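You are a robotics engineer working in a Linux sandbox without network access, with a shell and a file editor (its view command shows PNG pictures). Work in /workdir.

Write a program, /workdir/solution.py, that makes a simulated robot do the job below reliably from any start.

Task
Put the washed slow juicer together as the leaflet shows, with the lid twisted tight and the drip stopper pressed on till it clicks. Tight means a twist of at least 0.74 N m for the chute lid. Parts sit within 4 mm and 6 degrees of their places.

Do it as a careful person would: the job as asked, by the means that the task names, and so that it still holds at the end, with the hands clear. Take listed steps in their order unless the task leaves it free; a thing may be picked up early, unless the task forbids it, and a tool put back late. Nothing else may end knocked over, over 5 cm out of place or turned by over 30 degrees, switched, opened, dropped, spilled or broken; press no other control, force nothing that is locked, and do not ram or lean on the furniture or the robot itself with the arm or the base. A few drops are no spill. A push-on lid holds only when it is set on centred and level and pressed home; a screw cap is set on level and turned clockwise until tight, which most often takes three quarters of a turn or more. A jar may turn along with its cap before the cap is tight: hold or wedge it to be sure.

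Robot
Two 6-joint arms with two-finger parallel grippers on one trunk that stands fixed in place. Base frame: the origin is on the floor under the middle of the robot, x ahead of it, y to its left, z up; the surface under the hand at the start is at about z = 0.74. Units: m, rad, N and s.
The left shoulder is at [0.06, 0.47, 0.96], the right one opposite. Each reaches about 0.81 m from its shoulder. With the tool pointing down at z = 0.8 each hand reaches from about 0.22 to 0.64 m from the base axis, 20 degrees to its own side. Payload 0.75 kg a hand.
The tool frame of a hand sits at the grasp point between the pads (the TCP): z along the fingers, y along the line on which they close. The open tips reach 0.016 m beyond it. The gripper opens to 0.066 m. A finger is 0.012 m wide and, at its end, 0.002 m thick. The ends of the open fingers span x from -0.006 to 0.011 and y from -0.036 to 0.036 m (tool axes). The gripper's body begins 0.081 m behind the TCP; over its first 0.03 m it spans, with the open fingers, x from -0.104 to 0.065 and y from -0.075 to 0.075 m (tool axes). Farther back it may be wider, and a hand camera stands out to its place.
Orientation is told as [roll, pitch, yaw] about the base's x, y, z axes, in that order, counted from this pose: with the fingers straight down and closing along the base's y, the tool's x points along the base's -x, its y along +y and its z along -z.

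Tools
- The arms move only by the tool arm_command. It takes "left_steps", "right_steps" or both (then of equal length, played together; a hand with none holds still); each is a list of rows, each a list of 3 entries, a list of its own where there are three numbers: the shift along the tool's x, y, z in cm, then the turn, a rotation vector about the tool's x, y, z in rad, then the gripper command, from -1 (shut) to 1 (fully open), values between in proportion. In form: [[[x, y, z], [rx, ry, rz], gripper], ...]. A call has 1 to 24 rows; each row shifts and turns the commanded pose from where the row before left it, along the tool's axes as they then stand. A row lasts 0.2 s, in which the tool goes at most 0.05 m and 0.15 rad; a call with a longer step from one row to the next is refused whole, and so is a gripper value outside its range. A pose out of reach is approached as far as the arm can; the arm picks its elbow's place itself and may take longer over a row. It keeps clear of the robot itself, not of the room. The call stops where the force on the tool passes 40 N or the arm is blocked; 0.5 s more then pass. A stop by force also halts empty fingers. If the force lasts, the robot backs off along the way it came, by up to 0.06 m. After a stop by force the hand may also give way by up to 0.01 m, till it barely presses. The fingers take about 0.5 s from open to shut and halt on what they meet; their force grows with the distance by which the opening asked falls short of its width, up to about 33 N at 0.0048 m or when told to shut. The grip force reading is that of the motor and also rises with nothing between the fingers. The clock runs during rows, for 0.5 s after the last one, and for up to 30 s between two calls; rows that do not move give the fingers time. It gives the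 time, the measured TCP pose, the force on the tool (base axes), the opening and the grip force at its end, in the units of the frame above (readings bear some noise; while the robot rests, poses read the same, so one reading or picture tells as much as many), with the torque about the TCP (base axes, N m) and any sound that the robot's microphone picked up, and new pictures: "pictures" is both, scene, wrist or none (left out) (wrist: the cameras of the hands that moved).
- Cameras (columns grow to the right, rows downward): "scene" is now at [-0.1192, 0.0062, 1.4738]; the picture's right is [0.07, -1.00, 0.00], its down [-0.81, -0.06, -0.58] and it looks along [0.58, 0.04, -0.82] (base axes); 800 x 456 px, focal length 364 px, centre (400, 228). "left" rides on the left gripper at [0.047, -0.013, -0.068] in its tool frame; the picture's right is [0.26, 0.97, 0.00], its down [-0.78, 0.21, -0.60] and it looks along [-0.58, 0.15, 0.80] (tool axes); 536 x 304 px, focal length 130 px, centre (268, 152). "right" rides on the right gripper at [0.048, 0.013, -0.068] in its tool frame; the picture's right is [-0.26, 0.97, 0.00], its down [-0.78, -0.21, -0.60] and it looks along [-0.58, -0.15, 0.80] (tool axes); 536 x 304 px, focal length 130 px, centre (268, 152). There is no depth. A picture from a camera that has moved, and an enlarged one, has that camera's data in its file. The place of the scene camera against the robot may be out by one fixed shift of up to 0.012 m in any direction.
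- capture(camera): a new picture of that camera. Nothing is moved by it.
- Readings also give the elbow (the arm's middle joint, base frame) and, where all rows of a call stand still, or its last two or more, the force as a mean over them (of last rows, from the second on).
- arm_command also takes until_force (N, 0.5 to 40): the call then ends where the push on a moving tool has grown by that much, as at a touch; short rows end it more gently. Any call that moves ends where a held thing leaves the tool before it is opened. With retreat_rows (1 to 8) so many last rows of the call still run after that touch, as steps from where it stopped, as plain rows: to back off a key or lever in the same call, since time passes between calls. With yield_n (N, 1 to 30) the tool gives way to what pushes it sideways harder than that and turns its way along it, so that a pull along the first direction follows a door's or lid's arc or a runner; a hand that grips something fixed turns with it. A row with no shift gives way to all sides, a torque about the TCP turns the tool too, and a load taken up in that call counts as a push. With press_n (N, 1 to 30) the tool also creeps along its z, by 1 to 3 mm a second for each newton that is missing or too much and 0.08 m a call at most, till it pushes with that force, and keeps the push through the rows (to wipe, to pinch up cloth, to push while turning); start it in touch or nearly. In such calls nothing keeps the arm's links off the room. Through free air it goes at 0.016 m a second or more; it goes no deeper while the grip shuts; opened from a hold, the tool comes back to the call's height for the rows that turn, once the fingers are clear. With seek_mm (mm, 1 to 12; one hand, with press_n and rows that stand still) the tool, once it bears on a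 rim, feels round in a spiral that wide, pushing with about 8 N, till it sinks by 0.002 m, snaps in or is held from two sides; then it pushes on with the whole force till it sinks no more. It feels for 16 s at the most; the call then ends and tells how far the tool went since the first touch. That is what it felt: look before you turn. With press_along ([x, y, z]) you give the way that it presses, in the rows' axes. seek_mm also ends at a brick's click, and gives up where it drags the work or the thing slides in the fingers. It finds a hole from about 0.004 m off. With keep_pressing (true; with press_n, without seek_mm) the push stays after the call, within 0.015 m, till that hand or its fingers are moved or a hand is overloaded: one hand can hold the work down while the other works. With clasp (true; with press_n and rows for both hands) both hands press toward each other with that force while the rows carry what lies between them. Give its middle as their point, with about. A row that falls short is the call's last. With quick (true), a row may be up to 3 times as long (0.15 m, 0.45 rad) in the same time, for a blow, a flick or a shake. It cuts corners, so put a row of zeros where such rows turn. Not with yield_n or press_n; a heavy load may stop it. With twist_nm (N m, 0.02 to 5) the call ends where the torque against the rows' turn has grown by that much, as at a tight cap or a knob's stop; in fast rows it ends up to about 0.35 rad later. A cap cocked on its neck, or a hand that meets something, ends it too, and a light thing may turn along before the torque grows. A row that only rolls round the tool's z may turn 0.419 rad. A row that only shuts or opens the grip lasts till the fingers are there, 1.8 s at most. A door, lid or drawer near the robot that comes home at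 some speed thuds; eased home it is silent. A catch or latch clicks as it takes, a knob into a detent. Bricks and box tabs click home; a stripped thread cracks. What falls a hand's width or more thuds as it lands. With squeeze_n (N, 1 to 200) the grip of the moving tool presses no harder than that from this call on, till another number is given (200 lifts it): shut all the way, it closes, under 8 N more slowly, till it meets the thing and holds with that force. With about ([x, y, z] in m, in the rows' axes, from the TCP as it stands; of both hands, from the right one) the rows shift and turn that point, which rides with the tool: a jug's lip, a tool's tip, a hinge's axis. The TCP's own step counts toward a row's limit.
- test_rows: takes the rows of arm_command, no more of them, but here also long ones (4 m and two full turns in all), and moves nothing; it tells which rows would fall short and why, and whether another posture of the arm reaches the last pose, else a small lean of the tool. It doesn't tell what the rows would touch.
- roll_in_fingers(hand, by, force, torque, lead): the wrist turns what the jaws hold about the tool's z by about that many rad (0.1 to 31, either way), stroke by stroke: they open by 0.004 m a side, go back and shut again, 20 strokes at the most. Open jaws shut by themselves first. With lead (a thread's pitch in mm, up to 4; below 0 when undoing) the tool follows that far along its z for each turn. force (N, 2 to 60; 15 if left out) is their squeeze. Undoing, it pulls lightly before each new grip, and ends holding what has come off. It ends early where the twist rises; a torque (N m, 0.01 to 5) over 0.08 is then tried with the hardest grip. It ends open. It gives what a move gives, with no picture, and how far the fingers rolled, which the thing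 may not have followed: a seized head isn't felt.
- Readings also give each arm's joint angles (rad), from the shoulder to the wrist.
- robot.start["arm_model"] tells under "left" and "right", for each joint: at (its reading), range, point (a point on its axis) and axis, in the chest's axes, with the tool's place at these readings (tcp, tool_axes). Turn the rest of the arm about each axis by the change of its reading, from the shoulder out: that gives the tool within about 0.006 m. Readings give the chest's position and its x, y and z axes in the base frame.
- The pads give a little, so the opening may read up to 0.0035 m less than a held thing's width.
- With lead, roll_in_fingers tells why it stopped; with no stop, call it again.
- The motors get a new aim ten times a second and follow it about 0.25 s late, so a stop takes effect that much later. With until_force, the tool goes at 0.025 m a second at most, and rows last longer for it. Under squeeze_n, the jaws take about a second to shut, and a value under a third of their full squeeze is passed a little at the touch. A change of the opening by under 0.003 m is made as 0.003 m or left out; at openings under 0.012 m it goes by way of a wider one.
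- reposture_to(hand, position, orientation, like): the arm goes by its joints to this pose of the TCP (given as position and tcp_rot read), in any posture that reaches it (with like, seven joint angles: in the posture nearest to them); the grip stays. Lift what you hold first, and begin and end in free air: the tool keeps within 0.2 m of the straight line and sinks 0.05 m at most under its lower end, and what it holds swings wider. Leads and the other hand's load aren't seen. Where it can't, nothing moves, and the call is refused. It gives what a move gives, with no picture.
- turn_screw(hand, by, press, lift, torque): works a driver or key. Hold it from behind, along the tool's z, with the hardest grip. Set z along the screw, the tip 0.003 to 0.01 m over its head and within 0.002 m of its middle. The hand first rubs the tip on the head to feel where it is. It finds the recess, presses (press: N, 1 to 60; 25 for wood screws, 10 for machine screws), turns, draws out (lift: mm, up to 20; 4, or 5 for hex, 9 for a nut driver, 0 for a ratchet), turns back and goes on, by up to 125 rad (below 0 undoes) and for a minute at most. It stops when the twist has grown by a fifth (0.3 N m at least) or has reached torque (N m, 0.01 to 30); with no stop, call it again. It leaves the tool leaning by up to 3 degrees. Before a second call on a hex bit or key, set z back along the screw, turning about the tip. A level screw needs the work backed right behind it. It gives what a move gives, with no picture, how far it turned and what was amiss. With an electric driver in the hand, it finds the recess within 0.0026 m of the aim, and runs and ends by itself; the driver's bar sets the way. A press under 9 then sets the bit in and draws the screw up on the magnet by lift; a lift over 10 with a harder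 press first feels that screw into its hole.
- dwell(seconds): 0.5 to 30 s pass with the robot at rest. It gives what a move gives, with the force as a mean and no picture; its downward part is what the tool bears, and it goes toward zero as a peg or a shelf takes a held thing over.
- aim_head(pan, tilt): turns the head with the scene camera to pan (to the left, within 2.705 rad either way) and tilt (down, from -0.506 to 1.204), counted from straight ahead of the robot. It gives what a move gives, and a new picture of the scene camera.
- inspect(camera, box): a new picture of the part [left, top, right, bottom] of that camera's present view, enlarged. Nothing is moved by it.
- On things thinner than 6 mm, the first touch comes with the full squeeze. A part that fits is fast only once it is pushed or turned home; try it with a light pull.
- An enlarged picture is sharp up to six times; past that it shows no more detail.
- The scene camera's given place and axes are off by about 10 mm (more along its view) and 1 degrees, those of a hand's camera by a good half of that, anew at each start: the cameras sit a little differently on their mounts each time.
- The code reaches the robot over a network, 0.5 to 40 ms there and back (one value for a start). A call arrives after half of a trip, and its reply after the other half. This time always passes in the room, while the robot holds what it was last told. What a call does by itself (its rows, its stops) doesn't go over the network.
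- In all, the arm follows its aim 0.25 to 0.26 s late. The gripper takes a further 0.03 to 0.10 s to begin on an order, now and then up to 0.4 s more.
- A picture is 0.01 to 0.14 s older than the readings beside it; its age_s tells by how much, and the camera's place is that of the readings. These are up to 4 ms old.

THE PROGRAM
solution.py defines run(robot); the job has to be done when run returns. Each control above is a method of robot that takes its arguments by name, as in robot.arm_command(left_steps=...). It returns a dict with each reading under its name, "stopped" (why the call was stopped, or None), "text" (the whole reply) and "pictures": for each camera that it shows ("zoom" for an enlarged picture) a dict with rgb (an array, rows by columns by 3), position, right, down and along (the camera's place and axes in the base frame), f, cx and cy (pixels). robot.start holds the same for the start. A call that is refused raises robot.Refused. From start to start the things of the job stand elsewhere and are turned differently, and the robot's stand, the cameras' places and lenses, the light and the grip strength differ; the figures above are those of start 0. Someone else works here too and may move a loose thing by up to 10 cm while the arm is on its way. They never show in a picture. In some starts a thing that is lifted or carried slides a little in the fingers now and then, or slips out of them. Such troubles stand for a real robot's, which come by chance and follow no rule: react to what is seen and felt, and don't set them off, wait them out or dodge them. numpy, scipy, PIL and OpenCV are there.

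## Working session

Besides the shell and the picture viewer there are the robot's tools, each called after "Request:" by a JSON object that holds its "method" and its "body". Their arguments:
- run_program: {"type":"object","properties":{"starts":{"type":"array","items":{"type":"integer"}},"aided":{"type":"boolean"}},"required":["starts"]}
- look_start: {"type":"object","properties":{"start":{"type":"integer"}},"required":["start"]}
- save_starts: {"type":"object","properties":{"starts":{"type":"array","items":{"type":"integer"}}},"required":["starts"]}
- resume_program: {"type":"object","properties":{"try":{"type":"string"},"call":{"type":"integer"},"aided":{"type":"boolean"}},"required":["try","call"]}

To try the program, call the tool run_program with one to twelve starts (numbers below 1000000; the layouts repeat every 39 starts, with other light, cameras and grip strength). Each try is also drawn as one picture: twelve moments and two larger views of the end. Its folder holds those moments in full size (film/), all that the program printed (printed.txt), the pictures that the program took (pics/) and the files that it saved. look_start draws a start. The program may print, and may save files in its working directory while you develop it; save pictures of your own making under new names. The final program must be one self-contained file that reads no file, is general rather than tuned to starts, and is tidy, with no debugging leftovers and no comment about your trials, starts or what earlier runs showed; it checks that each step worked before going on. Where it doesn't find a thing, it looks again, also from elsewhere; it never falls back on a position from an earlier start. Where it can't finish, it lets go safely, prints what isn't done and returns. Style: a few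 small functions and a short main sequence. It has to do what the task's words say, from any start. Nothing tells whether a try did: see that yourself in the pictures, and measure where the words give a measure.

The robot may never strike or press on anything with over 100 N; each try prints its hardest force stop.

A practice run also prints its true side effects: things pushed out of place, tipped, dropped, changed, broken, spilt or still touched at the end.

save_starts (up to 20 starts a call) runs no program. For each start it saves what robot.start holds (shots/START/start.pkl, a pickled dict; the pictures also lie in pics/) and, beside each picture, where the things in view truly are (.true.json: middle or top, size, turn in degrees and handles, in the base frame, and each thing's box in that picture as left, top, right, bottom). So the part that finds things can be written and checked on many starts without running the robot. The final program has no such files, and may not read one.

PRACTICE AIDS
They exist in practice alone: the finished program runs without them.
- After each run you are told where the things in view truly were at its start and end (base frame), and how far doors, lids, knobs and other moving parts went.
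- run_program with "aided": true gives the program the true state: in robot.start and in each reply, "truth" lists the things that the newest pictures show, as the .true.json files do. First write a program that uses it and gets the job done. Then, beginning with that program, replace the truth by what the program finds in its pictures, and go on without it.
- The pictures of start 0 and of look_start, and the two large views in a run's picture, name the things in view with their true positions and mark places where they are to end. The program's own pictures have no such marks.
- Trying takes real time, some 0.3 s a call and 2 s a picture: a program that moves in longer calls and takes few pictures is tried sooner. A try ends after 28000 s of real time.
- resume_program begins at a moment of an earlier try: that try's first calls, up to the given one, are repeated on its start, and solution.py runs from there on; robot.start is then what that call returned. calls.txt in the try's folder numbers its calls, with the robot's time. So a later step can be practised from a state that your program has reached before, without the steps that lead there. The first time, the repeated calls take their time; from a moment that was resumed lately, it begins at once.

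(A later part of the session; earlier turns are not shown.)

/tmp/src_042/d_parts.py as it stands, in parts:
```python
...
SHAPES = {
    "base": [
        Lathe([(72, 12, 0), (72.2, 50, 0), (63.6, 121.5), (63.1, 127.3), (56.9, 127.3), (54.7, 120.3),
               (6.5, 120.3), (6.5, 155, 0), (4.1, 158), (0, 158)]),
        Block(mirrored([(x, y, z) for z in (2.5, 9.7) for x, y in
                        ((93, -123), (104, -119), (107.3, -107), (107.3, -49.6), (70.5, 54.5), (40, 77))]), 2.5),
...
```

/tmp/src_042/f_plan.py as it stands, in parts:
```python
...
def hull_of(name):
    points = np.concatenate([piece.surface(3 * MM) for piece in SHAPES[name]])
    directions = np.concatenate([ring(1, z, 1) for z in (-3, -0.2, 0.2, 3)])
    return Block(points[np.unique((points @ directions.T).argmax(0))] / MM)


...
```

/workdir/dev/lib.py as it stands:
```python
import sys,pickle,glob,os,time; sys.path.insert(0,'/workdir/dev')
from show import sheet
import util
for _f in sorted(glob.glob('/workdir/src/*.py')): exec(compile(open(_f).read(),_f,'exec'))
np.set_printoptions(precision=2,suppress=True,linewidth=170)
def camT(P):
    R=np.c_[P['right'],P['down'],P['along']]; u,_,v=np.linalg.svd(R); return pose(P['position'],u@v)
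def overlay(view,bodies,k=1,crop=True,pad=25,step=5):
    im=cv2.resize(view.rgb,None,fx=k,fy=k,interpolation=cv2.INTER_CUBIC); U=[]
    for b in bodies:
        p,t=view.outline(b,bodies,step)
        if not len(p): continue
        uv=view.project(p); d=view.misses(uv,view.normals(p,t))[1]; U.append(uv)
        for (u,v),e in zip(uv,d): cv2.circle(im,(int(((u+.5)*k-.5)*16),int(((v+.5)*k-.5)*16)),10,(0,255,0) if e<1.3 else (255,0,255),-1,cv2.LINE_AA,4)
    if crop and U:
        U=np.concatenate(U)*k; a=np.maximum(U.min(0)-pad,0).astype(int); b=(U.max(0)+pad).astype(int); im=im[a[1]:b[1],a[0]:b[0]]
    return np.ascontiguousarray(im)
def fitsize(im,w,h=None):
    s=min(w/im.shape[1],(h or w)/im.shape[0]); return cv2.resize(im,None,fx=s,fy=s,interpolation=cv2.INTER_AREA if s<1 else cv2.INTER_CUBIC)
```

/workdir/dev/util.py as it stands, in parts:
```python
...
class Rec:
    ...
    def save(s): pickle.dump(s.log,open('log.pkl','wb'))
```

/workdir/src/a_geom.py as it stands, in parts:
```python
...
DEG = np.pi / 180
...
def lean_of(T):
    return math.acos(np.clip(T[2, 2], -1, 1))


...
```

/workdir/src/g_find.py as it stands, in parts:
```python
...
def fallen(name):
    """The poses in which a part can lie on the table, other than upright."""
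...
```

Request:
{"method": "run_program", "body": {"starts": [59,60,61,62,63,64,65,66,67,68], "aided": true}}

```text
start 59: the program ran to its end; ended at 804 s after 502 calls; force stops 0; side effects: none; picture: runs/044_start59/film.png
truly, at the start (base frame, m): juicer motor base middle [0.489, 0.072, 0.831], turned -98.0 degrees; juice beaker middle [0.283, -0.01, 0.782], turned -108.0 degrees; pulp pot middle [0.47, -0.293, 0.782], turned -155.0 degrees; froth sieve middle [0.342, -0.133, 0.753], turned -176.0 degrees; juicer drum middle [0.451, 0.305, 0.78], turned -91.0 degrees; shaft seal middle [0.313, 0.261, 0.745], turned 156.0 degrees; wiper cage middle [0.545, 0.475, 0.773], turned 12.0 degrees; strainer basket middle [0.406, 0.489, 0.774], turned -5.0 degrees; juicer auger middle [0.439, -0.426, 0.778], turned -157.0 degrees; fruit hopper middle [0.3, -0.406, 0.763], turned -3.0 degrees; fruit pusher middle [0.31, -0.218, 0.786], turned 93.0 degrees; drip stopper middle [0.263, 0.396, 0.749], turned 151.0 degrees; chute lid middle [0.53, -0.142, 0.777], turned -96.0 degrees
truly, at the end (base frame, m): juicer motor base middle [0.489, 0.072, 0.831], turned -98.0 degrees; juice beaker middle [0.436, 0.15, 0.794], turned 95.0 degrees; pulp pot middle [0.418, 0.011, 0.795], turned 42.0 degrees; froth sieve middle [0.437, 0.149, 0.836], turned -97.0 degrees; juicer drum middle [0.502, 0.068, 0.9], turned -98.0 degrees; shaft seal middle [0.513, 0.068, 0.871], turned -170.0 degrees; wiper cage middle [0.335, 0.254, 0.773], turned 156.0 degrees; strainer basket middle [0.406, 0.489, 0.774], turned -5.0 degrees; juicer auger middle [0.439, -0.426, 0.778], turned -157.0 degrees; fruit hopper middle [0.3, -0.406, 0.763], turned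 -3.0 degrees; fruit pusher middle [0.31, -0.218, 0.786], turned 93.0 degrees; drip stopper middle [0.447, 0.137, 0.895], turned -105.0 degrees; chute lid middle [0.53, -0.142, 0.777], turned -96.0 degrees
, CAUGHT, arm) for T in perches(view, part, seat)):
                                                      ~~~~~~~^^^^^^^^^^^^^^^^^^
  File "solution.py", line 1072, in perches
    return [T for T in candidates(view, part.shape, poses, offsets)
                       ~~~~~~~~~~^^^^^^^^^^^^^^^^^^^^^^^^^^^^^^^^^^
  File "solution.py", line 1059, in candidates
    misses = view.misses(view.project(points + offsets[:, None]), view.normals(points, tangents))
                                      ~~~~~~~^~~~~~~~~~~~~~~~~~
ValueError: operands could not be broadcast together with shapes (76,3) (0,1)

start 60: the program ran to its end; ended at 489 s after 381 calls; force stops 0; side effects: none; picture: runs/044_start60/film.png
truly, at the start (base frame, m): juicer motor base middle [0.46, -0.098, 0.831], turned -77.0 degrees; juice beaker middle [0.357, -0.315, 0.782], turned 102.0 degrees; pulp pot middle [0.279, -0.136, 0.782], turned -62.0 degrees; froth sieve middle [0.265, -0.265, 0.753], turned 87.0 degrees; juicer drum middle [0.502, 0.176, 0.78], turned -101.0 degrees; shaft seal middle [0.289, -0.003, 0.745], turned -54.0 degrees; wiper cage middle [0.513, 0.389, 0.773], turned 61.0 degrees; strainer basket middle [0.304, 0.203, 0.774], turned -85.0 degrees; juicer auger middle [0.595, -0.485, 0.778], turned 18.0 degrees; fruit hopper middle [0.43, -0.521, 0.763], turned 132.0 degrees; fruit pusher middle [0.254, -0.419, 0.786], turned 11.0 degrees; drip stopper middle [0.315, 0.104, 0.749], turned 3.0 degrees; chute lid middle [0.537, -0.348, 0.777],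 turned 175.0 degrees
truly, at the end (base frame, m): juicer motor base middle [0.46, -0.098, 0.831], turned -77.0 degrees; juice beaker middle [0.383, -0.043, 0.794], turned 96.0 degrees; pulp pot middle [0.415, -0.18, 0.795], turned 54.0 degrees; froth sieve middle [0.384, -0.042, 0.836], turned -2.0 degrees; juicer drum middle [0.475, -0.097, 0.9], turned -77.0 degrees; shaft seal middle [0.483, -0.092, 0.871], turned 110.0 degrees; wiper cage middle [0.46, 0.309, 0.773], turned -15.0 degrees; strainer basket middle [0.298, 0.208, 0.774], turned -85.0 degrees; juicer auger middle [0.595, -0.485, 0.778], turned 18.0 degrees; fruit hopper middle [0.43, -0.521, 0.763], turned 132.0 degrees; fruit pusher middle [0.254, -0.419, 0.786], turned 11.0 degrees; drip stopper middle [0.398, -0.052, 0.895], turned -50.0 degrees; chute lid middle [0.537, -0.348, 0.777], turned 175.0 degrees; silicone teat middle [0.35, 0.825, 0.76], turned -90.0 degrees; vent tube middle [0.485, 0.83, 0.788], turned -90.0 degrees
, CAUGHT, arm) for T in perches(view, part, seat)):
                                                      ~~~~~~~^^^^^^^^^^^^^^^^^^
  File "solution.py", line 1072, in perches
    return [T for T in candidates(view, part.shape, poses, offsets)
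                       ~~~~~~~~~~^^^^^^^^^^^^^^^^^^^^^^^^^^^^^^^^^^
  File "solution.py", line 1059, in candidates
    misses = view.misses(view.project(points + offsets[:, None]), view.normals(points, tangents))
                                      ~~~~~~~^~~~~~~~~~~~~~~~~~
ValueError: operands could not be broadcast together with shapes (76,3) (0,1)

start 61: the program ran to its end; ended at 1109 s after 740 calls; force stops 0; side effects: none; picture: runs/044_start61/film.png
truly, at the start (base frame, m): juicer motor base middle [0.574, -0.026, 0.831], turned -82.0 degrees; juice beaker middle [0.553, -0.309, 0.782], turned -102.0 degrees; pulp pot middle [0.578, -0.445, 0.782], turned -52.0 degrees; froth sieve middle [0.394, -0.145, 0.753], turned -65.0 degrees; juicer drum middle [0.58, 0.198, 0.78], turned -90.0 degrees; shaft seal middle [0.373, 0.152, 0.745], turned -132.0 degrees; wiper cage middle [0.647, 0.372, 0.773], turned -127.0 degrees; strainer basket middle [0.425, 0.354, 0.774], turned -90.0 degrees; juicer auger middle [0.735, -0.457, 0.778], turned -87.0 degrees; fruit hopper middle [0.424, -0.428, 0.763], turned 106.0 degrees; fruit pusher middle [0.31, -0.448, 0.786], turned 151.0 degrees; drip stopper middle [0.431, 0.258, 0.749], turned -166.0 degrees; chute lid middle [0.705, -0.293, 0.777], turned -152.0 degrees
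truly, at the end (base frame, m): juicer motor base middle [0.574, -0.026, 0.831], turned -82.0 degrees; juice beaker middle [0.502, 0.034, 0.794], turned -137.0 degrees; pulp pot middle [0.522, -0.105, 0.795], turned -14.0 degrees; froth sieve middle [0.502, 0.036, 0.836], turned -16.0 degrees; juicer drum middle [0.589, -0.026, 0.9], turned -81.0 degrees; shaft seal middle [0.516, -0.048, 0.762], turned -146.0 degrees; wiper cage middle [0.647, 0.372, 0.773], turned -127.0 degrees; strainer basket middle [0.425, 0.354, 0.774], turned -90.0 degrees; juicer auger middle [0.735, -0.457, 0.778], turned -87.0 degrees; fruit hopper middle [0.424, -0.428, 0.763], turned 106.0 degrees; fruit pusher middle [0.31, -0.448, 0.786], turned 151.0 degrees; drip stopper middle [0.539, 0.02, 0.897], turned -99.0 degrees; chute lid middle [0.705, -0.293, 0.777], turned -152.0 degrees
FAIL stopper the held thing left the tool; something holds the left arm back; the stopper does not go down onto its seat; the stopper is not to be found; the stopper is not where it was
FAIL seal the held thing left the tool; no grasp takes the seal to its place
Stopped: the held thing left the tool; no grasp takes the seal to its place. Not done: seal, cage, basket, auger, lid, hopper, pusher.

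start 62: the program ran to its end; ended at 1613 s after 409 calls; force stops 0; side effects: jc drum on the floor; picture: runs/044_start62/film.png
truly, at the start (base frame, m): juicer motor base middle [0.595, -0.046, 0.831], turned -84.0 degrees; juice beaker middle [0.518, -0.236, 0.782], turned -83.0 degrees; pulp pot middle [0.494, -0.368, 0.782], turned -53.0 degrees; froth sieve middle [0.38, -0.258, 0.753], turned 25.0 degrees; juicer drum middle [0.558, 0.201, 0.78], turned -103.0 degrees; shaft seal middle [0.339, -0.067, 0.745], turned -116.0 degrees; wiper cage middle [0.6, 0.45, 0.773], turned -129.0 degrees; strainer basket middle [0.387, 0.364, 0.774], turned 88.0 degrees; juicer auger middle [0.61, -0.467, 0.778], turned 23.0 degrees; fruit hopper middle [0.351, -0.467, 0.763], turned -177.0 degrees; fruit pusher middle [0.459, -0.485, 0.786], turned 71.0 degrees; drip stopper middle [0.345, 0.08, 0.749], turned -145.0 degrees; chute lid middle [0.68, -0.296, 0.777], turned -9.0 degrees
truly, at the end (base frame, m): juicer motor base middle [0.595, -0.046, 0.831], turned -84.0 degrees; juice beaker middle [0.525, 0.016, 0.794], turned -40.0 degrees; pulp pot middle [0.541, -0.123, 0.795], turned -29.0 degrees; froth sieve middle [0.526, 0.016, 0.836], turned 123.0 degrees; juicer drum middle [-0.2, 0.517, 0.064], turned 19.0 degrees; shaft seal middle [0.339, -0.067, 0.745], turned -116.0 degrees; wiper cage middle [0.6, 0.45, 0.773], turned -129.0 degrees; strainer basket middle [0.387, 0.364, 0.774], turned 88.0 degrees; juicer auger middle [0.61, -0.467, 0.778], turned 23.0 degrees; fruit hopper middle [0.351, -0.467, 0.763], turned -177.0 degrees; fruit pusher middle [0.459, -0.485, 0.786], turned 71.0 degrees; drip stopper middle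 [0.345, 0.08, 0.749], turned -145.0 degrees; chute lid middle [0.68, -0.296, 0.777], turned -9.0 degrees
FAIL drum the held thing left the tool; something holds the left arm back; the drum is not to be found
Stopped: the held thing left the tool; something holds the left arm back; the drum is not to be found. Not done: drum, stopper, seal, cage, basket, auger, lid, hopper, pusher.

start 63: the program ran to its end; ended at 466 s after 385 calls; force stops 0; side effects: none; picture: runs/044_start63/film.png
truly, at the start (base frame, m): juicer motor base middle [0.486, 0.003, 0.831], turned -77.0 degrees; juice beaker middle [0.271, -0.398, 0.782], turned 168.0 degrees; pulp pot middle [0.44, -0.223, 0.782], turned -29.0 degrees; froth sieve middle [0.294, 0.041, 0.753], turned -17.0 degrees; juicer drum middle [0.547, 0.243, 0.78], turned -83.0 degrees; shaft seal middle [0.381, 0.212, 0.745], turned -130.0 degrees; wiper cage middle [0.58, 0.502, 0.773], turned 27.0 degrees; strainer basket middle [0.42, 0.443, 0.774], turned 8.0 degrees; juicer auger middle [0.622, -0.391, 0.778], turned 158.0 degrees; fruit hopper middle [0.4, -0.465, 0.763], turned 69.0 degrees; fruit pusher middle [0.29, -0.187, 0.786], turned -95.0 degrees; drip stopper middle [0.419, 0.286, 0.749], turned 1.0 degrees; chute lid middle [0.641, -0.223, 0.777], turned -83.0 degrees
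truly, at the end (base frame, m): juicer motor base middle [0.486, 0.003, 0.831], turned -77.0 degrees; juice beaker middle [0.41, 0.058, 0.794], turned -16.0 degrees; pulp pot middle [0.441, -0.08, 0.795], turned 17.0 degrees; froth sieve middle [0.41, 0.057, 0.836], turned 3.0 degrees; juicer drum middle [0.5, 0.004, 0.9], turned -78.0 degrees; shaft seal middle [0.509, 0.008, 0.871], turned -1.0 degrees; wiper cage middle [0.509, 0.007, 0.899], turned -42.0 degrees; strainer basket middle [0.464, 0.566, 0.774], turned -29.0 degrees; juicer auger middle [0.622, -0.391, 0.778], turned 158.0 degrees; fruit hopper middle [0.4, -0.465, 0.763], turned 69.0 degrees; fruit pusher middle [0.29, -0.187, 0.786], turned -95.0 degrees; drip stopper middle [0.424, 0.05, 0.895], turned -16.0 degrees; chute lid middle [0.641, -0.223, 0.777], turned -83.0 degrees
, CAUGHT, arm) for T in perches(view, part, seat)):
                                                      ~~~~~~~^^^^^^^^^^^^^^^^^^
  File "solution.py", line 1072, in perches
    return [T for T in candidates(view, part.shape, poses, offsets)
                       ~~~~~~~~~~^^^^^^^^^^^^^^^^^^^^^^^^^^^^^^^^^^
  File "solution.py", line 1059, in candidates
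    misses = view.misses(view.project(points + offsets[:, None]), view.normals(points, tangents))
                                      ~~~~~~~^~~~~~~~~~~~~~~~~~
ValueError: operands could not be broadcast together with shapes (78,3) (0,1)

start 64: the program ran to its end; ended at 459 s after 248 calls; force stops 0; side effects: none; picture: runs/044_start64/film.png
truly, at the start (base frame, m): juicer motor base middle [0.562, 0.066, 0.831], turned -105.0 degrees; juice beaker middle [0.46, -0.115, 0.782], turned -90.0 degrees; pulp pot middle [0.409, -0.202, 0.782], turned 92.0 degrees; froth sieve middle [0.344, -0.077, 0.753], turned 165.0 degrees; juicer drum middle [0.617, 0.296, 0.78], turned -90.0 degrees; shaft seal middle [0.402, 0.303, 0.745], turned 50.0 degrees; wiper cage middle [0.634, 0.508, 0.773], turned -20.0 degrees; strainer basket middle [0.473, 0.475, 0.774], turned 133.0 degrees; juicer auger middle [0.762, -0.244, 0.778], turned 128.0 degrees; fruit hopper middle [0.596, -0.408, 0.763], turned -141.0 degrees; fruit pusher middle [0.346, -0.325, 0.786], turned -82.0 degrees; drip stopper middle [0.356, 0.095, 0.749], turned -74.0 degrees; chute lid middle [0.579, -0.157, 0.777], turned -94.0 degrees
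truly, at the end (base frame, m): juicer motor base middle [0.562, 0.066, 0.831], turned -105.0 degrees; juice beaker middle [0.519, 0.15, 0.794], turned -134.0 degrees; pulp pot middle [0.483, 0.015, 0.795], turned 78.0 degrees; froth sieve middle [0.519, 0.149, 0.836], turned -91.0 degrees; juicer drum middle [0.546, 0.066, 0.918], turned -99.0 degrees; shaft seal middle [0.402, 0.303, 0.745], turned 50.0 degrees; wiper cage middle [0.634, 0.508, 0.773], turned -20.0 degrees; strainer basket middle [0.473, 0.475, 0.774], turned 133.0 degrees; juicer auger middle [0.762, -0.244, 0.778], turned 128.0 degrees; fruit hopper middle [0.596, -0.408, 0.763], turned -141.0 degrees; fruit pusher middle [0.346, -0.325, 0.786], turned -82.0 degrees; drip stopper middle [0.356, 0.095, 0.749], turned -74.0 degrees; chute lid middle [0.579, -0.157, 0.777], turned -94.0 degrees
FAIL drum the held thing left the tool; no grasp takes the drum to its place
Stopped: the held thing left the tool; no grasp takes the drum to its place. Not done: drum, stopper, seal, cage, basket, auger, lid, hopper, pusher.

start 65: the program ran to its end; ended at 537 s after 399 calls; force stops 0; side effects: none; picture: runs/044_start65/film.png
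truly, at the start (base frame, m): juicer motor base middle [0.536, 0.037, 0.831], turned -91.0 degrees; juice beaker middle [0.485, -0.189, 0.782], turned -113.0 degrees; pulp pot middle [0.315, -0.415, 0.782], turned 2.0 degrees; froth sieve middle [0.339, -0.068, 0.753], turned -132.0 degrees; juicer drum middle [0.535, 0.259, 0.78], turned -86.0 degrees; shaft seal middle [0.267, 0.039, 0.745], turned -1.0 degrees; wiper cage middle [0.45, 0.493, 0.773], turned -112.0 degrees; strainer basket middle [0.307, 0.239, 0.774], turned -93.0 degrees; juicer auger middle [0.596, -0.36, 0.778], turned 69.0 degrees; fruit hopper middle [0.455, -0.447, 0.763], turned -30.0 degrees; fruit pusher middle [0.39, -0.175, 0.786], turned 52.0 degrees; drip stopper middle [0.387, 0.215, 0.749], turned -169.0 degrees; chute lid middle [0.653, -0.188, 0.777], turned -63.0 degrees
truly, at the end (base frame, m): juicer motor base middle [0.536, 0.037, 0.831], turned -91.0 degrees; juice beaker middle [0.473, 0.108, 0.794], turned 171.0 degrees; pulp pot middle [0.473, -0.032, 0.795], turned 8.0 degrees; froth sieve middle [0.472, 0.108, 0.836], turned -114.0 degrees; juicer drum middle [0.55, 0.035, 0.9], turned -91.0 degrees; shaft seal middle [0.56, 0.036, 0.871], turned 131.0 degrees; wiper cage middle [0.56, 0.037, 0.955], turned -75.0 degrees; strainer basket middle [0.307, 0.239, 0.774], turned -93.0 degrees; juicer auger middle [0.596, -0.36, 0.778], turned 69.0 degrees; fruit hopper middle [0.455, -0.447, 0.763], turned -30.0 degrees; fruit pusher middle [0.39, -0.175, 0.786], turned 52.0 degrees; drip stopper middle [0.487, 0.098, 0.895], turned -29.0 degrees; chute lid middle [0.653, -0.188, 0.777], turned -63.0 degrees
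, CAUGHT, arm) for T in perches(view, part, seat)):
                                                      ~~~~~~~^^^^^^^^^^^^^^^^^^
  File "solution.py", line 1072, in perches
    return [T for T in candidates(view, part.shape, poses, offsets)
                       ~~~~~~~~~~^^^^^^^^^^^^^^^^^^^^^^^^^^^^^^^^^^
  File "solution.py", line 1059, in candidates
    misses = view.misses(view.project(points + offsets[:, None]), view.normals(points, tangents))
                                      ~~~~~~~^~~~~~~~~~~~~~~~~~
ValueError: operands could not be broadcast together with shapes (88,3) (0,1)

start 66: the program ran to its end; ended at 1042 s after 349 calls; force stops 0; side effects: none; picture: runs/044_start66/film.png
truly, at the start (base frame, m): juicer motor base middle [0.459, -0.101, 0.831], turned -86.0 degrees; juice beaker middle [0.29, -0.202, 0.782], turned -69.0 degrees; pulp pot middle [0.361, -0.472, 0.782], turned -87.0 degrees; froth sieve middle [0.242, -0.342, 0.753], turned -82.0 degrees; juicer drum middle [0.494, 0.171, 0.78], turned -95.0 degrees; shaft seal middle [0.26, 0.146, 0.745], turned -131.0 degrees; wiper cage middle [0.494, 0.335, 0.773], turned -92.0 degrees; strainer basket middle [0.333, 0.269, 0.774], turned -91.0 degrees; juicer auger middle [0.408, -0.56, 0.778], turned -87.0 degrees; fruit hopper middle [0.26, -0.447, 0.763], turned 4.0 degrees; fruit pusher middle [0.324, -0.312, 0.786], turned -87.0 degrees; drip stopper middle [0.221, 0.285, 0.749], turned -124.0 degrees; chute lid middle [0.569, -0.347, 0.777], turned -100.0 degrees
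truly, at the end (base frame, m): juicer motor base middle [0.459, -0.101, 0.831], turned -86.0 degrees; juice beaker middle [0.335, 0.011, 0.778], turned -102.0 degrees; pulp pot middle [0.4, -0.173, 0.795], turned 7.0 degrees; froth sieve middle [0.297, 0.027, 0.77], turned -102.0 degrees; juicer drum middle [0.313, -0.069, 0.791], turned -52.0 degrees; shaft seal middle [0.26, 0.146, 0.745], turned -131.0 degrees; wiper cage middle [0.494, 0.335, 0.773], turned -92.0 degrees; strainer basket middle [0.333, 0.269, 0.774], turned -91.0 degrees; juicer auger middle [0.408, -0.56, 0.778], turned -87.0 degrees; fruit hopper middle [0.26, -0.447, 0.763], turned 4.0 degrees; fruit pusher middle [0.324, -0.312, 0.786], turned -87.0 degrees; drip stopper middle [0.221, 0.285, 0.749], turned -124.0 degrees; chute lid middle [0.569, -0.347, 0.777], turned -100.0 degrees; silicone teat middle [0.35, 0.825, 0.76], turned -90.0 degrees; vent tube middle [0.485, 0.83, 0.788], turned -90.0 degrees
FAIL drum the held thing left the tool; the drum is not to be found; no grasp takes the drum to its place
Stopped: the held thing left the tool; the drum is not to be found; no grasp takes the drum to its place. Not done: drum, stopper, seal, cage, basket, auger, lid, hopper, pusher.

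start 67: the program ran to its end; ended at 1158 s after 743 calls; force stops 0; side effects: jc drum was dropped, not set down; jc lid was dropped, not set down; jc pulp was dropped, not set down; jc auger was dropped, not set down; picture: runs/044_start67/film.png
truly, at the start (base frame, m): juicer motor base middle [0.447, 0.013, 0.831], turned -104.0 degrees; juice beaker middle [0.402, -0.205, 0.782], turned -129.0 degrees; pulp pot middle [0.454, -0.328, 0.782], turned -91.0 degrees; froth sieve middle [0.282, -0.2, 0.753], turned 123.0 degrees; juicer drum middle [0.599, 0.255, 0.78], turned -92.0 degrees; shaft seal middle [0.26, 0.123, 0.745], turned -120.0 degrees; wiper cage middle [0.59, 0.479, 0.773], turned 49.0 degrees; strainer basket middle [0.359, 0.366, 0.774], turned 151.0 degrees; juicer auger middle [0.673, -0.382, 0.778], turned 120.0 degrees; fruit hopper middle [0.398, -0.478, 0.763], turned -65.0 degrees; fruit pusher middle [0.368, -0.321, 0.786], turned -117.0 degrees; drip stopper middle [0.436, 0.196, 0.749], turned -143.0 degrees; chute lid middle [0.69, -0.165, 0.777], turned -171.0 degrees
truly, at the end (base frame, m): juicer motor base middle [0.447, 0.013, 0.831], turned -104.0 degrees; juice beaker middle [0.402, 0.097, 0.794], turned -57.0 degrees; pulp pot middle [0.244, -0.019, 0.768], turned -105.0 degrees; froth sieve middle [0.402, 0.098, 0.836], turned 163.0 degrees; juicer drum middle [0.461, 0.009, 0.9], turned -105.0 degrees; shaft seal middle [0.471, 0.008, 0.871], turned 41.0 degrees; wiper cage middle [0.471, 0.009, 0.899], turned 25.0 degrees; strainer basket middle [0.47, 0.008, 0.9], turned 171.0 degrees; fruit hopper middle [0.471, 0.009, 1.014], turned 112.0 degrees; fruit pusher middle [0.471, 0.009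, 1.002], turned -15.0 degrees; drip stopper middle [0.414, 0.085, 0.895], turned -158.0 degrees; chute lid middle [0.471, 0.008, 0.965], turned 113.0 degrees
FAIL pot the held thing left the tool; something holds the right arm back; the sieve is not where it was; no grasp takes the pot to its place
The juicer is put together.

start 68: the program ran to its end; ended at 487 s after 254 calls; force stops 0; side effects: none; picture: runs/044_start68/film.png
truly, at the start (base frame, m): juicer motor base middle [0.468, -0.038, 0.831], turned -110.0 degrees; juice beaker middle [0.345, -0.235, 0.782], turned 84.0 degrees; pulp pot middle [0.5, -0.538, 0.782], turned -140.0 degrees; froth sieve middle [0.252, -0.09, 0.753], turned 79.0 degrees; juicer drum middle [0.509, 0.208, 0.78], turned -93.0 degrees; shaft seal middle [0.254, 0.188, 0.745], turned 133.0 degrees; wiper cage middle [0.539, 0.415, 0.773], turned 178.0 degrees; strainer basket middle [0.288, 0.458, 0.774], turned -70.0 degrees; juicer auger middle [0.653, -0.293, 0.778], turned -82.0 degrees; fruit hopper middle [0.329, -0.487, 0.763], turned 49.0 degrees; fruit pusher middle [0.263, -0.354, 0.786], turned 145.0 degrees; drip stopper middle [0.426, 0.388, 0.749], turned -165.0 degrees; chute lid middle [0.47, -0.3, 0.777], turned -77.0 degrees
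truly, at the end (base frame, m): juicer motor base middle [0.468, -0.038, 0.831], turned -110.0 degrees; juice beaker middle [0.431, 0.048, 0.794], turned 106.0 degrees; pulp pot middle [0.384, -0.084, 0.795], turned 123.0 degrees; froth sieve middle [0.43, 0.046, 0.836], turned 137.0 degrees; juicer drum middle [0.497, 0.141, 0.801], turned -67.0 degrees; shaft seal middle [0.254, 0.188, 0.745], turned 133.0 degrees; wiper cage middle [0.539, 0.415, 0.773], turned 178.0 degrees; strainer basket middle [0.288, 0.458, 0.774], turned -70.0 degrees; juicer auger middle [0.653, -0.293, 0.778], turned -82.0 degrees; fruit hopper middle [0.329, -0.487, 0.763], turned 49.0 degrees; fruit pusher middle [0.263, -0.354, 0.786], turned 145.0 degrees; drip stopper middle [0.426, 0.388, 0.749], turned -165.0 degrees; chute lid middle [0.472, -0.301, 0.777], turned -78.0 degrees
FAIL drum the left arm was stopped: stopped in row 8 (left hand): the held thing left the tool; the commanded pose is now the measured one; no grasp takes the drum to its place
Stopped: the left arm was stopped: stopped in row 8 (left hand): the held thing left the tool; the commanded pose is now the measured one; no grasp takes the drum to its place. Not done: drum, stopper, seal, cage, basket, auger, lid, hopper, pusher.
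```

```bash
cd /workdir; for s in 59 60 61 62 63 64 65 66 67 68; do echo "== $s $(grep -h 'STATE' runs/044_start$s/log.txt | tail -1 | sed 's/.*cpu/cpu/') $(stat -c %y runs/044_start$s/log.txt | cut -c12-19)"; grep -h "DROP\|TROUBLE\|FAIL\|DONE" runs/044_start$s/log.txt | sed 's/TROUBLE in//; s/Trouble//; s/DONE \([a-z]*\).*/ok \1/; s/DROP \([a-z]*\) row [0-9]* of [0-9]*/DROP/' | grep -v "Stopped the held" | cut -c1-95 | awk '{$1="";printf "%s;",$0}'; echo; done
```

```text
== 59 cpu 384 mem 269800 05:57:25
 78s DROP pot 419.9 -15.3 z47.3 t1.0 y33; 161s ok pot; 185s DROP beaker 438.2 122.7 z102.1 t0.9 y33; 190s clear_hands something holds the left arm back; 195s clear_hands something holds the left arm back; 266s ok beaker; 292s DROP sieve 442.0 126.1 z197.1 t1.0 y47; 297s clear_hands something holds the left arm back; 301s clear_hands something holds the left arm back; 374s ok sieve; 429s ok drum; 457s DROP stopper 455.4 116.5 z167.9 t1.0 y94; 651s ok stopper; 680s DROP seal 400.9 165.4 z236.4 t10.4 y-71; 764s ok seal; 794s DROP cage 504.5 56.2 z281.5 t1.6 y-74; 801s take_stock ValueError operands could not be broadcast together with shapes (76,3) (0,; _fit_part(scene,name); log('DONE',name,misfit(scene.parts[name],sce;
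== 60 cpu 199 mem 273440 05:44:23
 61s DROP pot 406.0 -180.9 z34.2 t0.5 y-16; 134s ok pot; 177s ok beaker; 213s ok sieve; 273s ok drum; 361s ok stopper; 449s ok seal; 474s DROP cage 471.0 -74.3 z281.4 t1.6 y-124; 486s take_stock ValueError operands could not be broadcast together with shapes (76,3) (0,; _fit_part(scene,name); log('DONE',name,misfit(scene.parts[name],sce;
== 61 cpu 520 mem 295012 06:05:28
 93s ok pot; 111s DROP beaker 554.6 -79.3 z175.4 t2.7 y24; 118s clear_hands something holds the right arm back; 192s ok beaker; 209s DROP sieve 511.9 21.1 z112.5 t0.6 y50; 218s ok sieve; 281s ok drum; 303s DROP stopper 528.8 49.4 z196.5 t3.5 y-55; 309s clear_hands something holds the left arm back; 311s clear_hands something holds the left arm back; 434s set_down the stopper does not go down onto its seat; 653s look_around the stopper is not to be found; 759s look_around the stopper is not to be found; 786s pick_up the stopper is not where it was; 821s pick_up the stopper is not where it was; 925s look_around the stopper is not to be found; 1036s look_around the stopper is not to be found; 1036s FAIL stopper the held thing left the tool; something holds the left arm back; the sto; 1067s DROP seal 541.2 -95.4 z398.4 t1.5 y-23; 1077s plan_part no grasp takes the seal to its place; 1077s plan_part no grasp takes the seal to its place; 1077s plan_part no grasp takes the seal to its place; 1077s plan_part no grasp takes the seal to its place; 1077s FAIL seal the held thing left the tool; no grasp takes the seal to its place | true 5;
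== 62 cpu 148 mem 273220 06:32:32
 105s ok pot; 148s ok beaker; 156s pick_up the sieve is not where it was; 231s ok sieve; 262s DROP drum 375.8 181.0 z44.8 t1.2 y-90; 268s clear_hands something holds the left arm back; 640s look_around the drum is not to be found; 937s look_around the drum is not to be found; 1253s look_around the drum is not to be found; 1581s look_around the drum is not to be found; 1581s FAIL drum the held thing left the tool; something holds the left arm back; the drum i;
== 63 cpu 179 mem 269564 05:43:42
 62s DROP pot 462.1 -78.9 z35.0 t0.2 y7; 105s ok pot; 152s ok beaker; 190s ok sieve; 241s ok drum; 309s ok stopper; 396s ok seal; 420s DROP cage 529.0 9.6 z203.2 t1.5 y-89; 429s ok cage; 454s DROP basket 526.6 10.3 z234.0 t1.9 y19; 458s clear_hands something holds the left arm back; 463s take_stock ValueError operands could not be broadcast together with shapes (78,3) (0,; _fit_part(scene,name); log('DONE',name,misfit(scene.parts[name],sce;
== 64 cpu 116 mem 271920 05:50:53
 66s DROP pot 451.5 -88.4 z158.9 t2.1 y25; 72s clear_hands something holds the right arm back; 74s clear_hands something holds the right arm back; 116s ok pot; 170s ok beaker; 193s DROP sieve 515.0 148.8 z191.0 t1.0 y27; 198s clear_hands something holds the left arm back; 261s ok sieve; 287s DROP drum 563.7 56.5 z192.7 t0.8 y-106; 296s plan_part no grasp takes the drum to its place; 296s plan_part no grasp takes the drum to its place; 296s plan_part no grasp takes the drum to its place; 296s plan_part no grasp takes the drum to its place; 296s FAIL drum the held thing left the tool; no grasp takes the drum to its place | true 54;
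== 65 cpu 276 mem 276092 05:48:32
 79s ok pot; 150s ok beaker; 188s ok sieve; 212s DROP drum 548.3 32.8 z196.0 t0.3 y-92; 329s ok drum; 426s ok stopper; 502s ok seal; 525s DROP cage 557.5 35.1 z213.1 t1.6 y52; 534s take_stock ValueError operands could not be broadcast together with shapes (88,3) (0,; _fit_part(scene,name); log('DONE',name,misfit(scene.parts[name],sce;
== 66 cpu 135 mem 295132 06:11:13
 65s DROP pot 418.9 -261.7 z36.4 t1.0 y8; 71s clear_hands something holds the right arm back; 74s clear_hands something holds the right arm back; 136s ok pot; 162s DROP beaker 394.5 -42.1 z33.2 t0.2 y-64; 227s ok beaker; 266s ok sieve; 291s DROP drum 470.4 -109.5 z193.7 t0.9 y-87; 567s look_around the drum is not to be found; 864s look_around the drum is not to be found; 864s plan_part no grasp takes the drum to its place; 864s plan_part no grasp takes the drum to its place; 864s plan_part no grasp takes the drum to its place; 864s plan_part no grasp takes the drum to its place; 864s FAIL drum the held thing left the tool; the drum is not to be found; no grasp takes th;
== 67 cpu 557 mem 292372 06:10:27
 67s DROP pot 358.9 -26.5 z140.5 t0.7 y29; 73s clear_hands something holds the right arm back; 153s pick_up the sieve is not where it was; 164s plan_part no grasp takes the pot to its place; 164s plan_part no grasp takes the pot to its place; 164s plan_part no grasp takes the pot to its place; 164s plan_part no grasp takes the pot to its place; 164s FAIL pot the held thing left the tool; something holds the right arm back; the sieve is; 340s ok beaker; 385s ok sieve; 408s DROP drum 447.7 21.2 z194.9 t1.0 y-104; 416s ok drum; 442s DROP stopper 406.5 97.6 z172.4 t0.2 y5; 523s ok stopper; 605s ok seal; 648s ok cage; 671s set_down Stopped the left arm was stopped: stopped in row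 6 (left hand): the held thi; 730s ok basket; 750s DROP auger 511.1 -27.5 z236.1 t1.2 y34; 755s clear_hands something holds the right arm back; 825s ok auger; 846s DROP lid 458.5 22.4 z233.6 t0.7 y29; 1029s ok lid; 1046s DROP hopper 495.9 -279.0 z147.3 t17.0 y53; 1052s clear_hands something holds the right arm back; 1056s clear_hands something holds the right arm back; 1110s ok hopper; 1155s ok pusher;
== 68 cpu 178 mem 291468 05:51:10
 65s DROP pot 375.7 -81.4 z68.0 t1.6 y59; 124s pick_up the pot is not where it was; 218s ok pot; 275s ok beaker; 323s ok sieve; 347s set_down Stopped the left arm was stopped: stopped in row 8 (left hand): the held thi; 355s plan_part no grasp takes the drum to its place; 355s plan_part no grasp takes the drum to its place; 355s plan_part no grasp takes the drum to its place; 355s plan_part no grasp takes the drum to its place; 355s FAIL drum the left arm was stopped: stopped in row 8 (left hand): the held thing left;
```

```bash
cd /workdir; cat dev/nearplan.py | head -30; for s in 64 68 66; do echo == $s; sed -n '/STATE drum/,$p' runs/044_start$s/log.txt | sed -n '/left the tool/,$p' | grep -v "fit \|per view\|glide\|travel" | cut -c1-330 | head -12; done; python3 - <<'EOF'
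from PIL import Image
import glob
ims=[]
for s,in [(64,),(68,),(66,),(67,),(61,),(62,)]:
    f=sorted(glob.glob(f'runs/044_start{s}/film/*'))
    im=Image.open(f'runs/044_start{s}/film.png').convert('RGB').crop((130,680,520,900)).resize((750,423)); ims.append(im)
o=Image.new('RGB',(1500,423*3))
for i,im in enumerate(ims): o.paste(im,(i%2*750,i//2*423))
o.save('view/a.jpg',quality=88)
EOF
ls runs/044_start64/film | head -20; ls runs/044_start64/fit*.jpg | tail -3;  ls runs/044_start68/fit*.jpg | tail -3
```

```text
from lib import *
import types
def load(run,name):
    S=pickle.load(open(f'/workdir/runs/{run}/state_{name}.pkl','rb')); st=pickle.load(open('/workdir/shots/0/start.pkl','rb'))
    scene=Scene(types.SimpleNamespace(start=st)); scene.parts={k:Frame(T,shape=SHAPES[k],name=k) for k,T in S['parts'].items()}
    for k,v in S.get('parents',{}).items(): scene.parts[k].attach(scene.parts[v])
    for a,d in zip(scene.arms,S['arms']):
        a.camera.local=d.pop('cam'); vars(a).update(d); a.pose_bodies()
    return scene,S
def tell(scene,part):
    t0=time.process_time(); keep={p:p.local for p in scene.parts.values()}; r=''
    try:
        for _ in range(4):
            o,p,seat,place=plan_part(scene,part); r+='%s>%s-%s%.0ff%d '%(o.name[:4],'seat' if place is not ON_TABLE else 'table',p.arm.name[0],180-lean_of(p.hold.pose)/DEG,p.hold.pose[2,0]>0)
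            o.local=seat
            if place is not ON_TABLE: break
    except Trouble: r+='NONE'
    for p,l in keep.items(): p.local=l
    return '%s(%.0fs)'%(r,time.process_time()-t0)
if __name__=='__main__':
  name=sys.argv[1]
  for run in ('023_start50',):
    scene,S=load(run,name); off=apply(scene.parts['basket'].T,(0,0,0))[:2]-S['truth']['basket']['centre'][:2]
    part=scene.parts.setdefault(name,Frame(shape=SHAPES[name],name=name)); print(run,off*1e3)
    for y in (.231,.144):
        out=[]
        for x in (.195,.205,.225):
            part.local=pose(np.r_[np.array([x,y])+off,TABLE]); out.append(tell(scene,part))
        print(y,out,flush=True)
== 64
222 287s TROUBLE in set_down Stopped the held thing left the tool
223 289s - lose drum 0.0s
226 296s - clear_hands  0.2s
229 296s       base 555.3 63.9 z0.0 t0.0 y-106 | true 562 66 z0..182 t0 y-105
230 296s       base 555.3 63.9 z0.0 t0.0 y-106 | true 562 66 z0..182 t0 y-105
231 296s       drum 567.2 61.9 z125.4 t2.3 y-107 | true 546 66 z93..264 t37 y-99
233 296s       drum 565.5 62.1 z133.2 t39.2 y-104 | true 546 66 z93..264 t37 y-99
234 296s       drum 557.6 65.5 z129.4 t24.8 y-103 | true 546 66 z93..264 t37 y-99
235 296s       drum 563.4 65.3 z124.9 t8.5 y-104 | true 546 66 z93..264 t37 y-99
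235 296s - trace drum ['0.41 drum 664.5 70.4 z96.6 t133.9 y107', '0.31 drum 727.3 126.1 z55.9 t86.9 y18'] | true 546 66 z93..264 t37 y-99 99.6s
236 296s       drum 661.8 68.2 z100.5 t132.2 y107 | true 546 66 z93..264 t37 y-99
236 296s       drum 719.6 126.4 z51.9 t81.2 y23 | true 546 66 z93..264 t37 y-99
== 68
235 347s    ! arm_command stopped in row 8 (left hand): the held thing left the tool; the commanded pose is now the measured one
235 347s TROUBLE in set_down Stopped the left arm was stopped: stopped in row 8 (left hand): the held thing left the tool; the commanded pose is now the measured one
236 348s - lose drum 0.0s
239 355s - clear_hands  0.2s
242 355s       base 456.9 -30.1 z0.0 t0.0 y-109 | true 468 -38 z0..182 t0 y-110
242 355s - trace drum ['0.69 drum 480.1 149.9 z54.6 t83.3 y-123', '0.54 drum 493.4 158.1 z14.0 t18.1 y177', '0.50 drum 492.6 158.2 z96.7 t158.9 y28', '0.43 drum 473.7 143.1 z85.1 t112.6 y132', '0.44 drum 479.3 128.0 z96.5 t131.6 y-159', '0.42 drum 451.9 128.8 z70.0 t42.1 y-61'] | true 497 141 z-42..164 t86 y-67 110.9s
243 355s       drum 484.6 151.5 z52.6 t85.8 y-126 | true 497 141 z-42..164 t86 y-67
243 355s       drum 487.3 153.9 z26.2 t30.4 y175 | true 497 141 z-42..164 t86 y-67
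243 355s       drum 489.6 158.3 z99.3 t162.0 y21 | true 497 141 z-42..164 t86 y-67
243 355s       drum 468.2 143.8 z91.8 t117.9 y130 | true 497 141 z-42..164 t86 y-67
243 355s       drum 481.5 133.1 z99.4 t131.9 y-153 | true 497 141 z-42..164 t86 y-67
243 355s       drum 443.3 124.4 z73.9 t43.0 y-64 | true 497 141 z-42..164 t86 y-67
== 66
216 291s TROUBLE in set_down Stopped the held thing left the tool
217 292s - lose drum 0.0s
220 301s - clear_hands  0.2s
223 301s       base 461.8 -107.7 z0.0 t0.0 y-87 | true 459 -101 z0..182 t0 y-86
224 301s       drum 472.8 -108.4 z122.3 t0.3 y-87 | true 313 -69 z-3..104 t171 y-52
226 301s       drum 464.5 -108.4 z122.5 t8.8 y-87 | true 313 -69 z-3..104 t171 y-52
227 301s       drum 459.6 -107.2 z128.2 t7.9 y-88 | true 313 -69 z-3..104 t171 y-52
228 301s       drum 459.8 -109.4 z118.9 t30.9 y-84 | true 313 -69 z-3..104 t171 y-52
228 301s - trace drum ['0.47 drum 296.4 -71.9 z52.6 t54.5 y128', '0.56 drum 328.1 -79.4 z91.6 t156.0 y-149', '0.46 drum 293.4 -64.1 z93.5 t116.4 y180', '0.47 drum 307.2 -68.2 z12.6 t14.4 y131', '0.47 drum 328.9 -81.3 z27.5 t26.5 y130', '0.41 drum 307.0 -65.7 z0.0 t0.0 y162'] | true 313 -69 z-3..104 t171 y-52 124.8s
229 301s       drum 307.2 -65.9 z-0.0 t0.0 y162 | true 313 -69 z-3..104 t171 y-52
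229 301s       drum 293.6 -69.5 z62.5 t51.0 y125 | true 313 -69 z-3..104 t171 y-52
229 301s       drum 337.7 -81.7 z74.1 t152.4 y-148 | true 313 -69 z-3..104 t171 y-52
00_0s.png
01_29s.png
02_50s.png
03_73s.png
04_90s.png
05_116s.png
06_145s.png
07_181s.png
08_223s.png
09_280s.png
10_363s.png
11_459s.png
runs/044_start64/fit243.jpg
runs/044_start64/fit244.jpg
runs/044_start64/fit247.jpg
runs/044_start68/fit247.jpg
runs/044_start68/fit250.jpg
runs/044_start68/fit253.jpg
```

```bash
cd /workdir; python3 - <<'EOF'
from PIL import Image
import glob,json,os,numpy as np
o=Image.new('RGB',(1500,430*2))
def lastclose(run,after):
    return run
fs=['runs/044_start64/fit233.jpg','runs/044_start68/fit243.jpg','runs/044_start66/fit229.jpg']
for i,f in enumerate(fs):
    im=Image.open(f).convert('RGB'); im.thumbnail((500,430)); o.paste(im,(i*500,0))
for i,s in enumerate((67,61,62)):
    im=Image.open(sorted(glob.glob(f'runs/044_start{s}/film/*'))[-1]).convert('RGB'); print(im.size); w,h=im.size
    im=im.crop((int(w*.3),int(h*.25),int(w*.7),int(h*.75))).resize((500,356),Image.LANCZOS); o.paste(im,(i*500,430))
o.save('view/a.jpg',quality=88)
EOF
grep -n '"drum"' -A12 src/d_parts.py | head -40; sed -n '/^def fallen/,/^$/p' src/g_find.py >/dev/null; python3 - <<'EOF'
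import sys; sys.path.insert(0,'/workdir/dev')
from lib import *
for n in SHAPES:
    F=list(fallen(n)); print(n,len(F),sorted({round(lean_of(T)/DEG) for T in F}),'size %.0f'%(hull_of(n).size*1e3))
EOF
```

```text
(640, 400)
(640, 400)
(640, 400)
14:    "drum": [
15-        Lathe([(8.4, 0, 0), (54.1, 0), (60.1, 78.3), (56.7, 78.3), (50.6, 4.2), (8.4, 4.2)], clear=True),
16-        Block(spoke(-129, box((56, 109), (-8.7, 8.7), (10.2, 18.5))), 2.5),
17-        Block(spoke(-51, box((56, 109), (-12.3, 12.3), (10.2, 20))), 2.5),
18-        Lathe([(5.6, 21), (5.6, 31, 0), (4.7, 32.7), (0, 32.7)], PEG),
19-        Block(box((-12, 12), (58, 76), (12, 58)), shown=False, clear=True)],
20-    "pot": [Lathe([(0, 0), (29, 0), (29, 83.6), (26, 83.6), (26, 4, 0), (0, 4)])],
21-    "beaker": [Lathe([(0, 0), (29, 0), (29, 84.5), (26, 84.5), (26, 3.8), (0, 3.8)], clear=True)],
22-    "sieve": [Lathe([(0, 0), (21, 0), (23.4, 3, 0), (23.4, 14, 0), (28.9, 14), (28.9, 26), (25.9, 26), (25.9, 17),
23-                     (20.9, 17), (20.8, 3.7), (0, 3.7)])],
24-    "seal": [Lathe([(7.7, 2), (9.7, 0, 0), (15, 0), (15, 8.9, 0), (14, 10, 0), (7.7, 10), (7.7, 2, 0)])],
25-    "stopper": [Lathe([(0, 0), (11, 0), (10.85, 16.1, 0), (9.8, 17.7, 0), (9, 18, 0), (0, 18)])],
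26-    "cage": [Lathe([(50, 54), (54, 54), (54, 66), (50, 66), (50, 54, 0)]),
--
43:    "drum": (100, 93, 87), "cage": (123, 108, 98), "pot": (56, 42, 33), "auger": (103, 73, 54), "pusher": (63, 57, 54),
44-    "sieve": (175, 110, 66), "beaker": (162, 138, 115), "seal": (190, 80, 58), "stopper": (98, 148, 82)}
45-
46-FINGER_TIP = [(x, y, 16) for x in (-1, 8.9) for y in (0, 1.7)] + [(x, y, -30) for x in (-17.5, 18) for y in (4.5, 22)]
47-FINGER_ROOT = [(x, y, z) for x, z, ys in ((-17, -29, (5, 21)), (17.5, -29, (5, 21)), (32, -45, (7, 29)),
48-                                          (33, -56, (7, 32)), (27, -82, (7, 34)), (-27, -82, (7, 34)),
49-                                          (-28, -60, (7, 32))) for y in ys]
50-
51-
52-def fingertips(opening):
53-    return np.array(box((0, 0.009), (-opening / 2, opening / 2), (0.016,)))
54-
55-
base 48 [97, 153] size 169
drum 25 [86, 180] size 110
pot 25 [90, 180] size 51
beaker 25 [90, 180] size 51
sieve 49 [63, 90, 180] size 32
seal 25 [90, 180] size 16
stopper 25 [91, 180] size 14
cage 25 [85, 180] size 63
basket 25 [85, 180] size 59
auger 48 [99, 134] size 48
lid 25 [123, 180] size 75
hopper 25 [47, 180] size 57
pusher 48 [80, 105] size 48
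```

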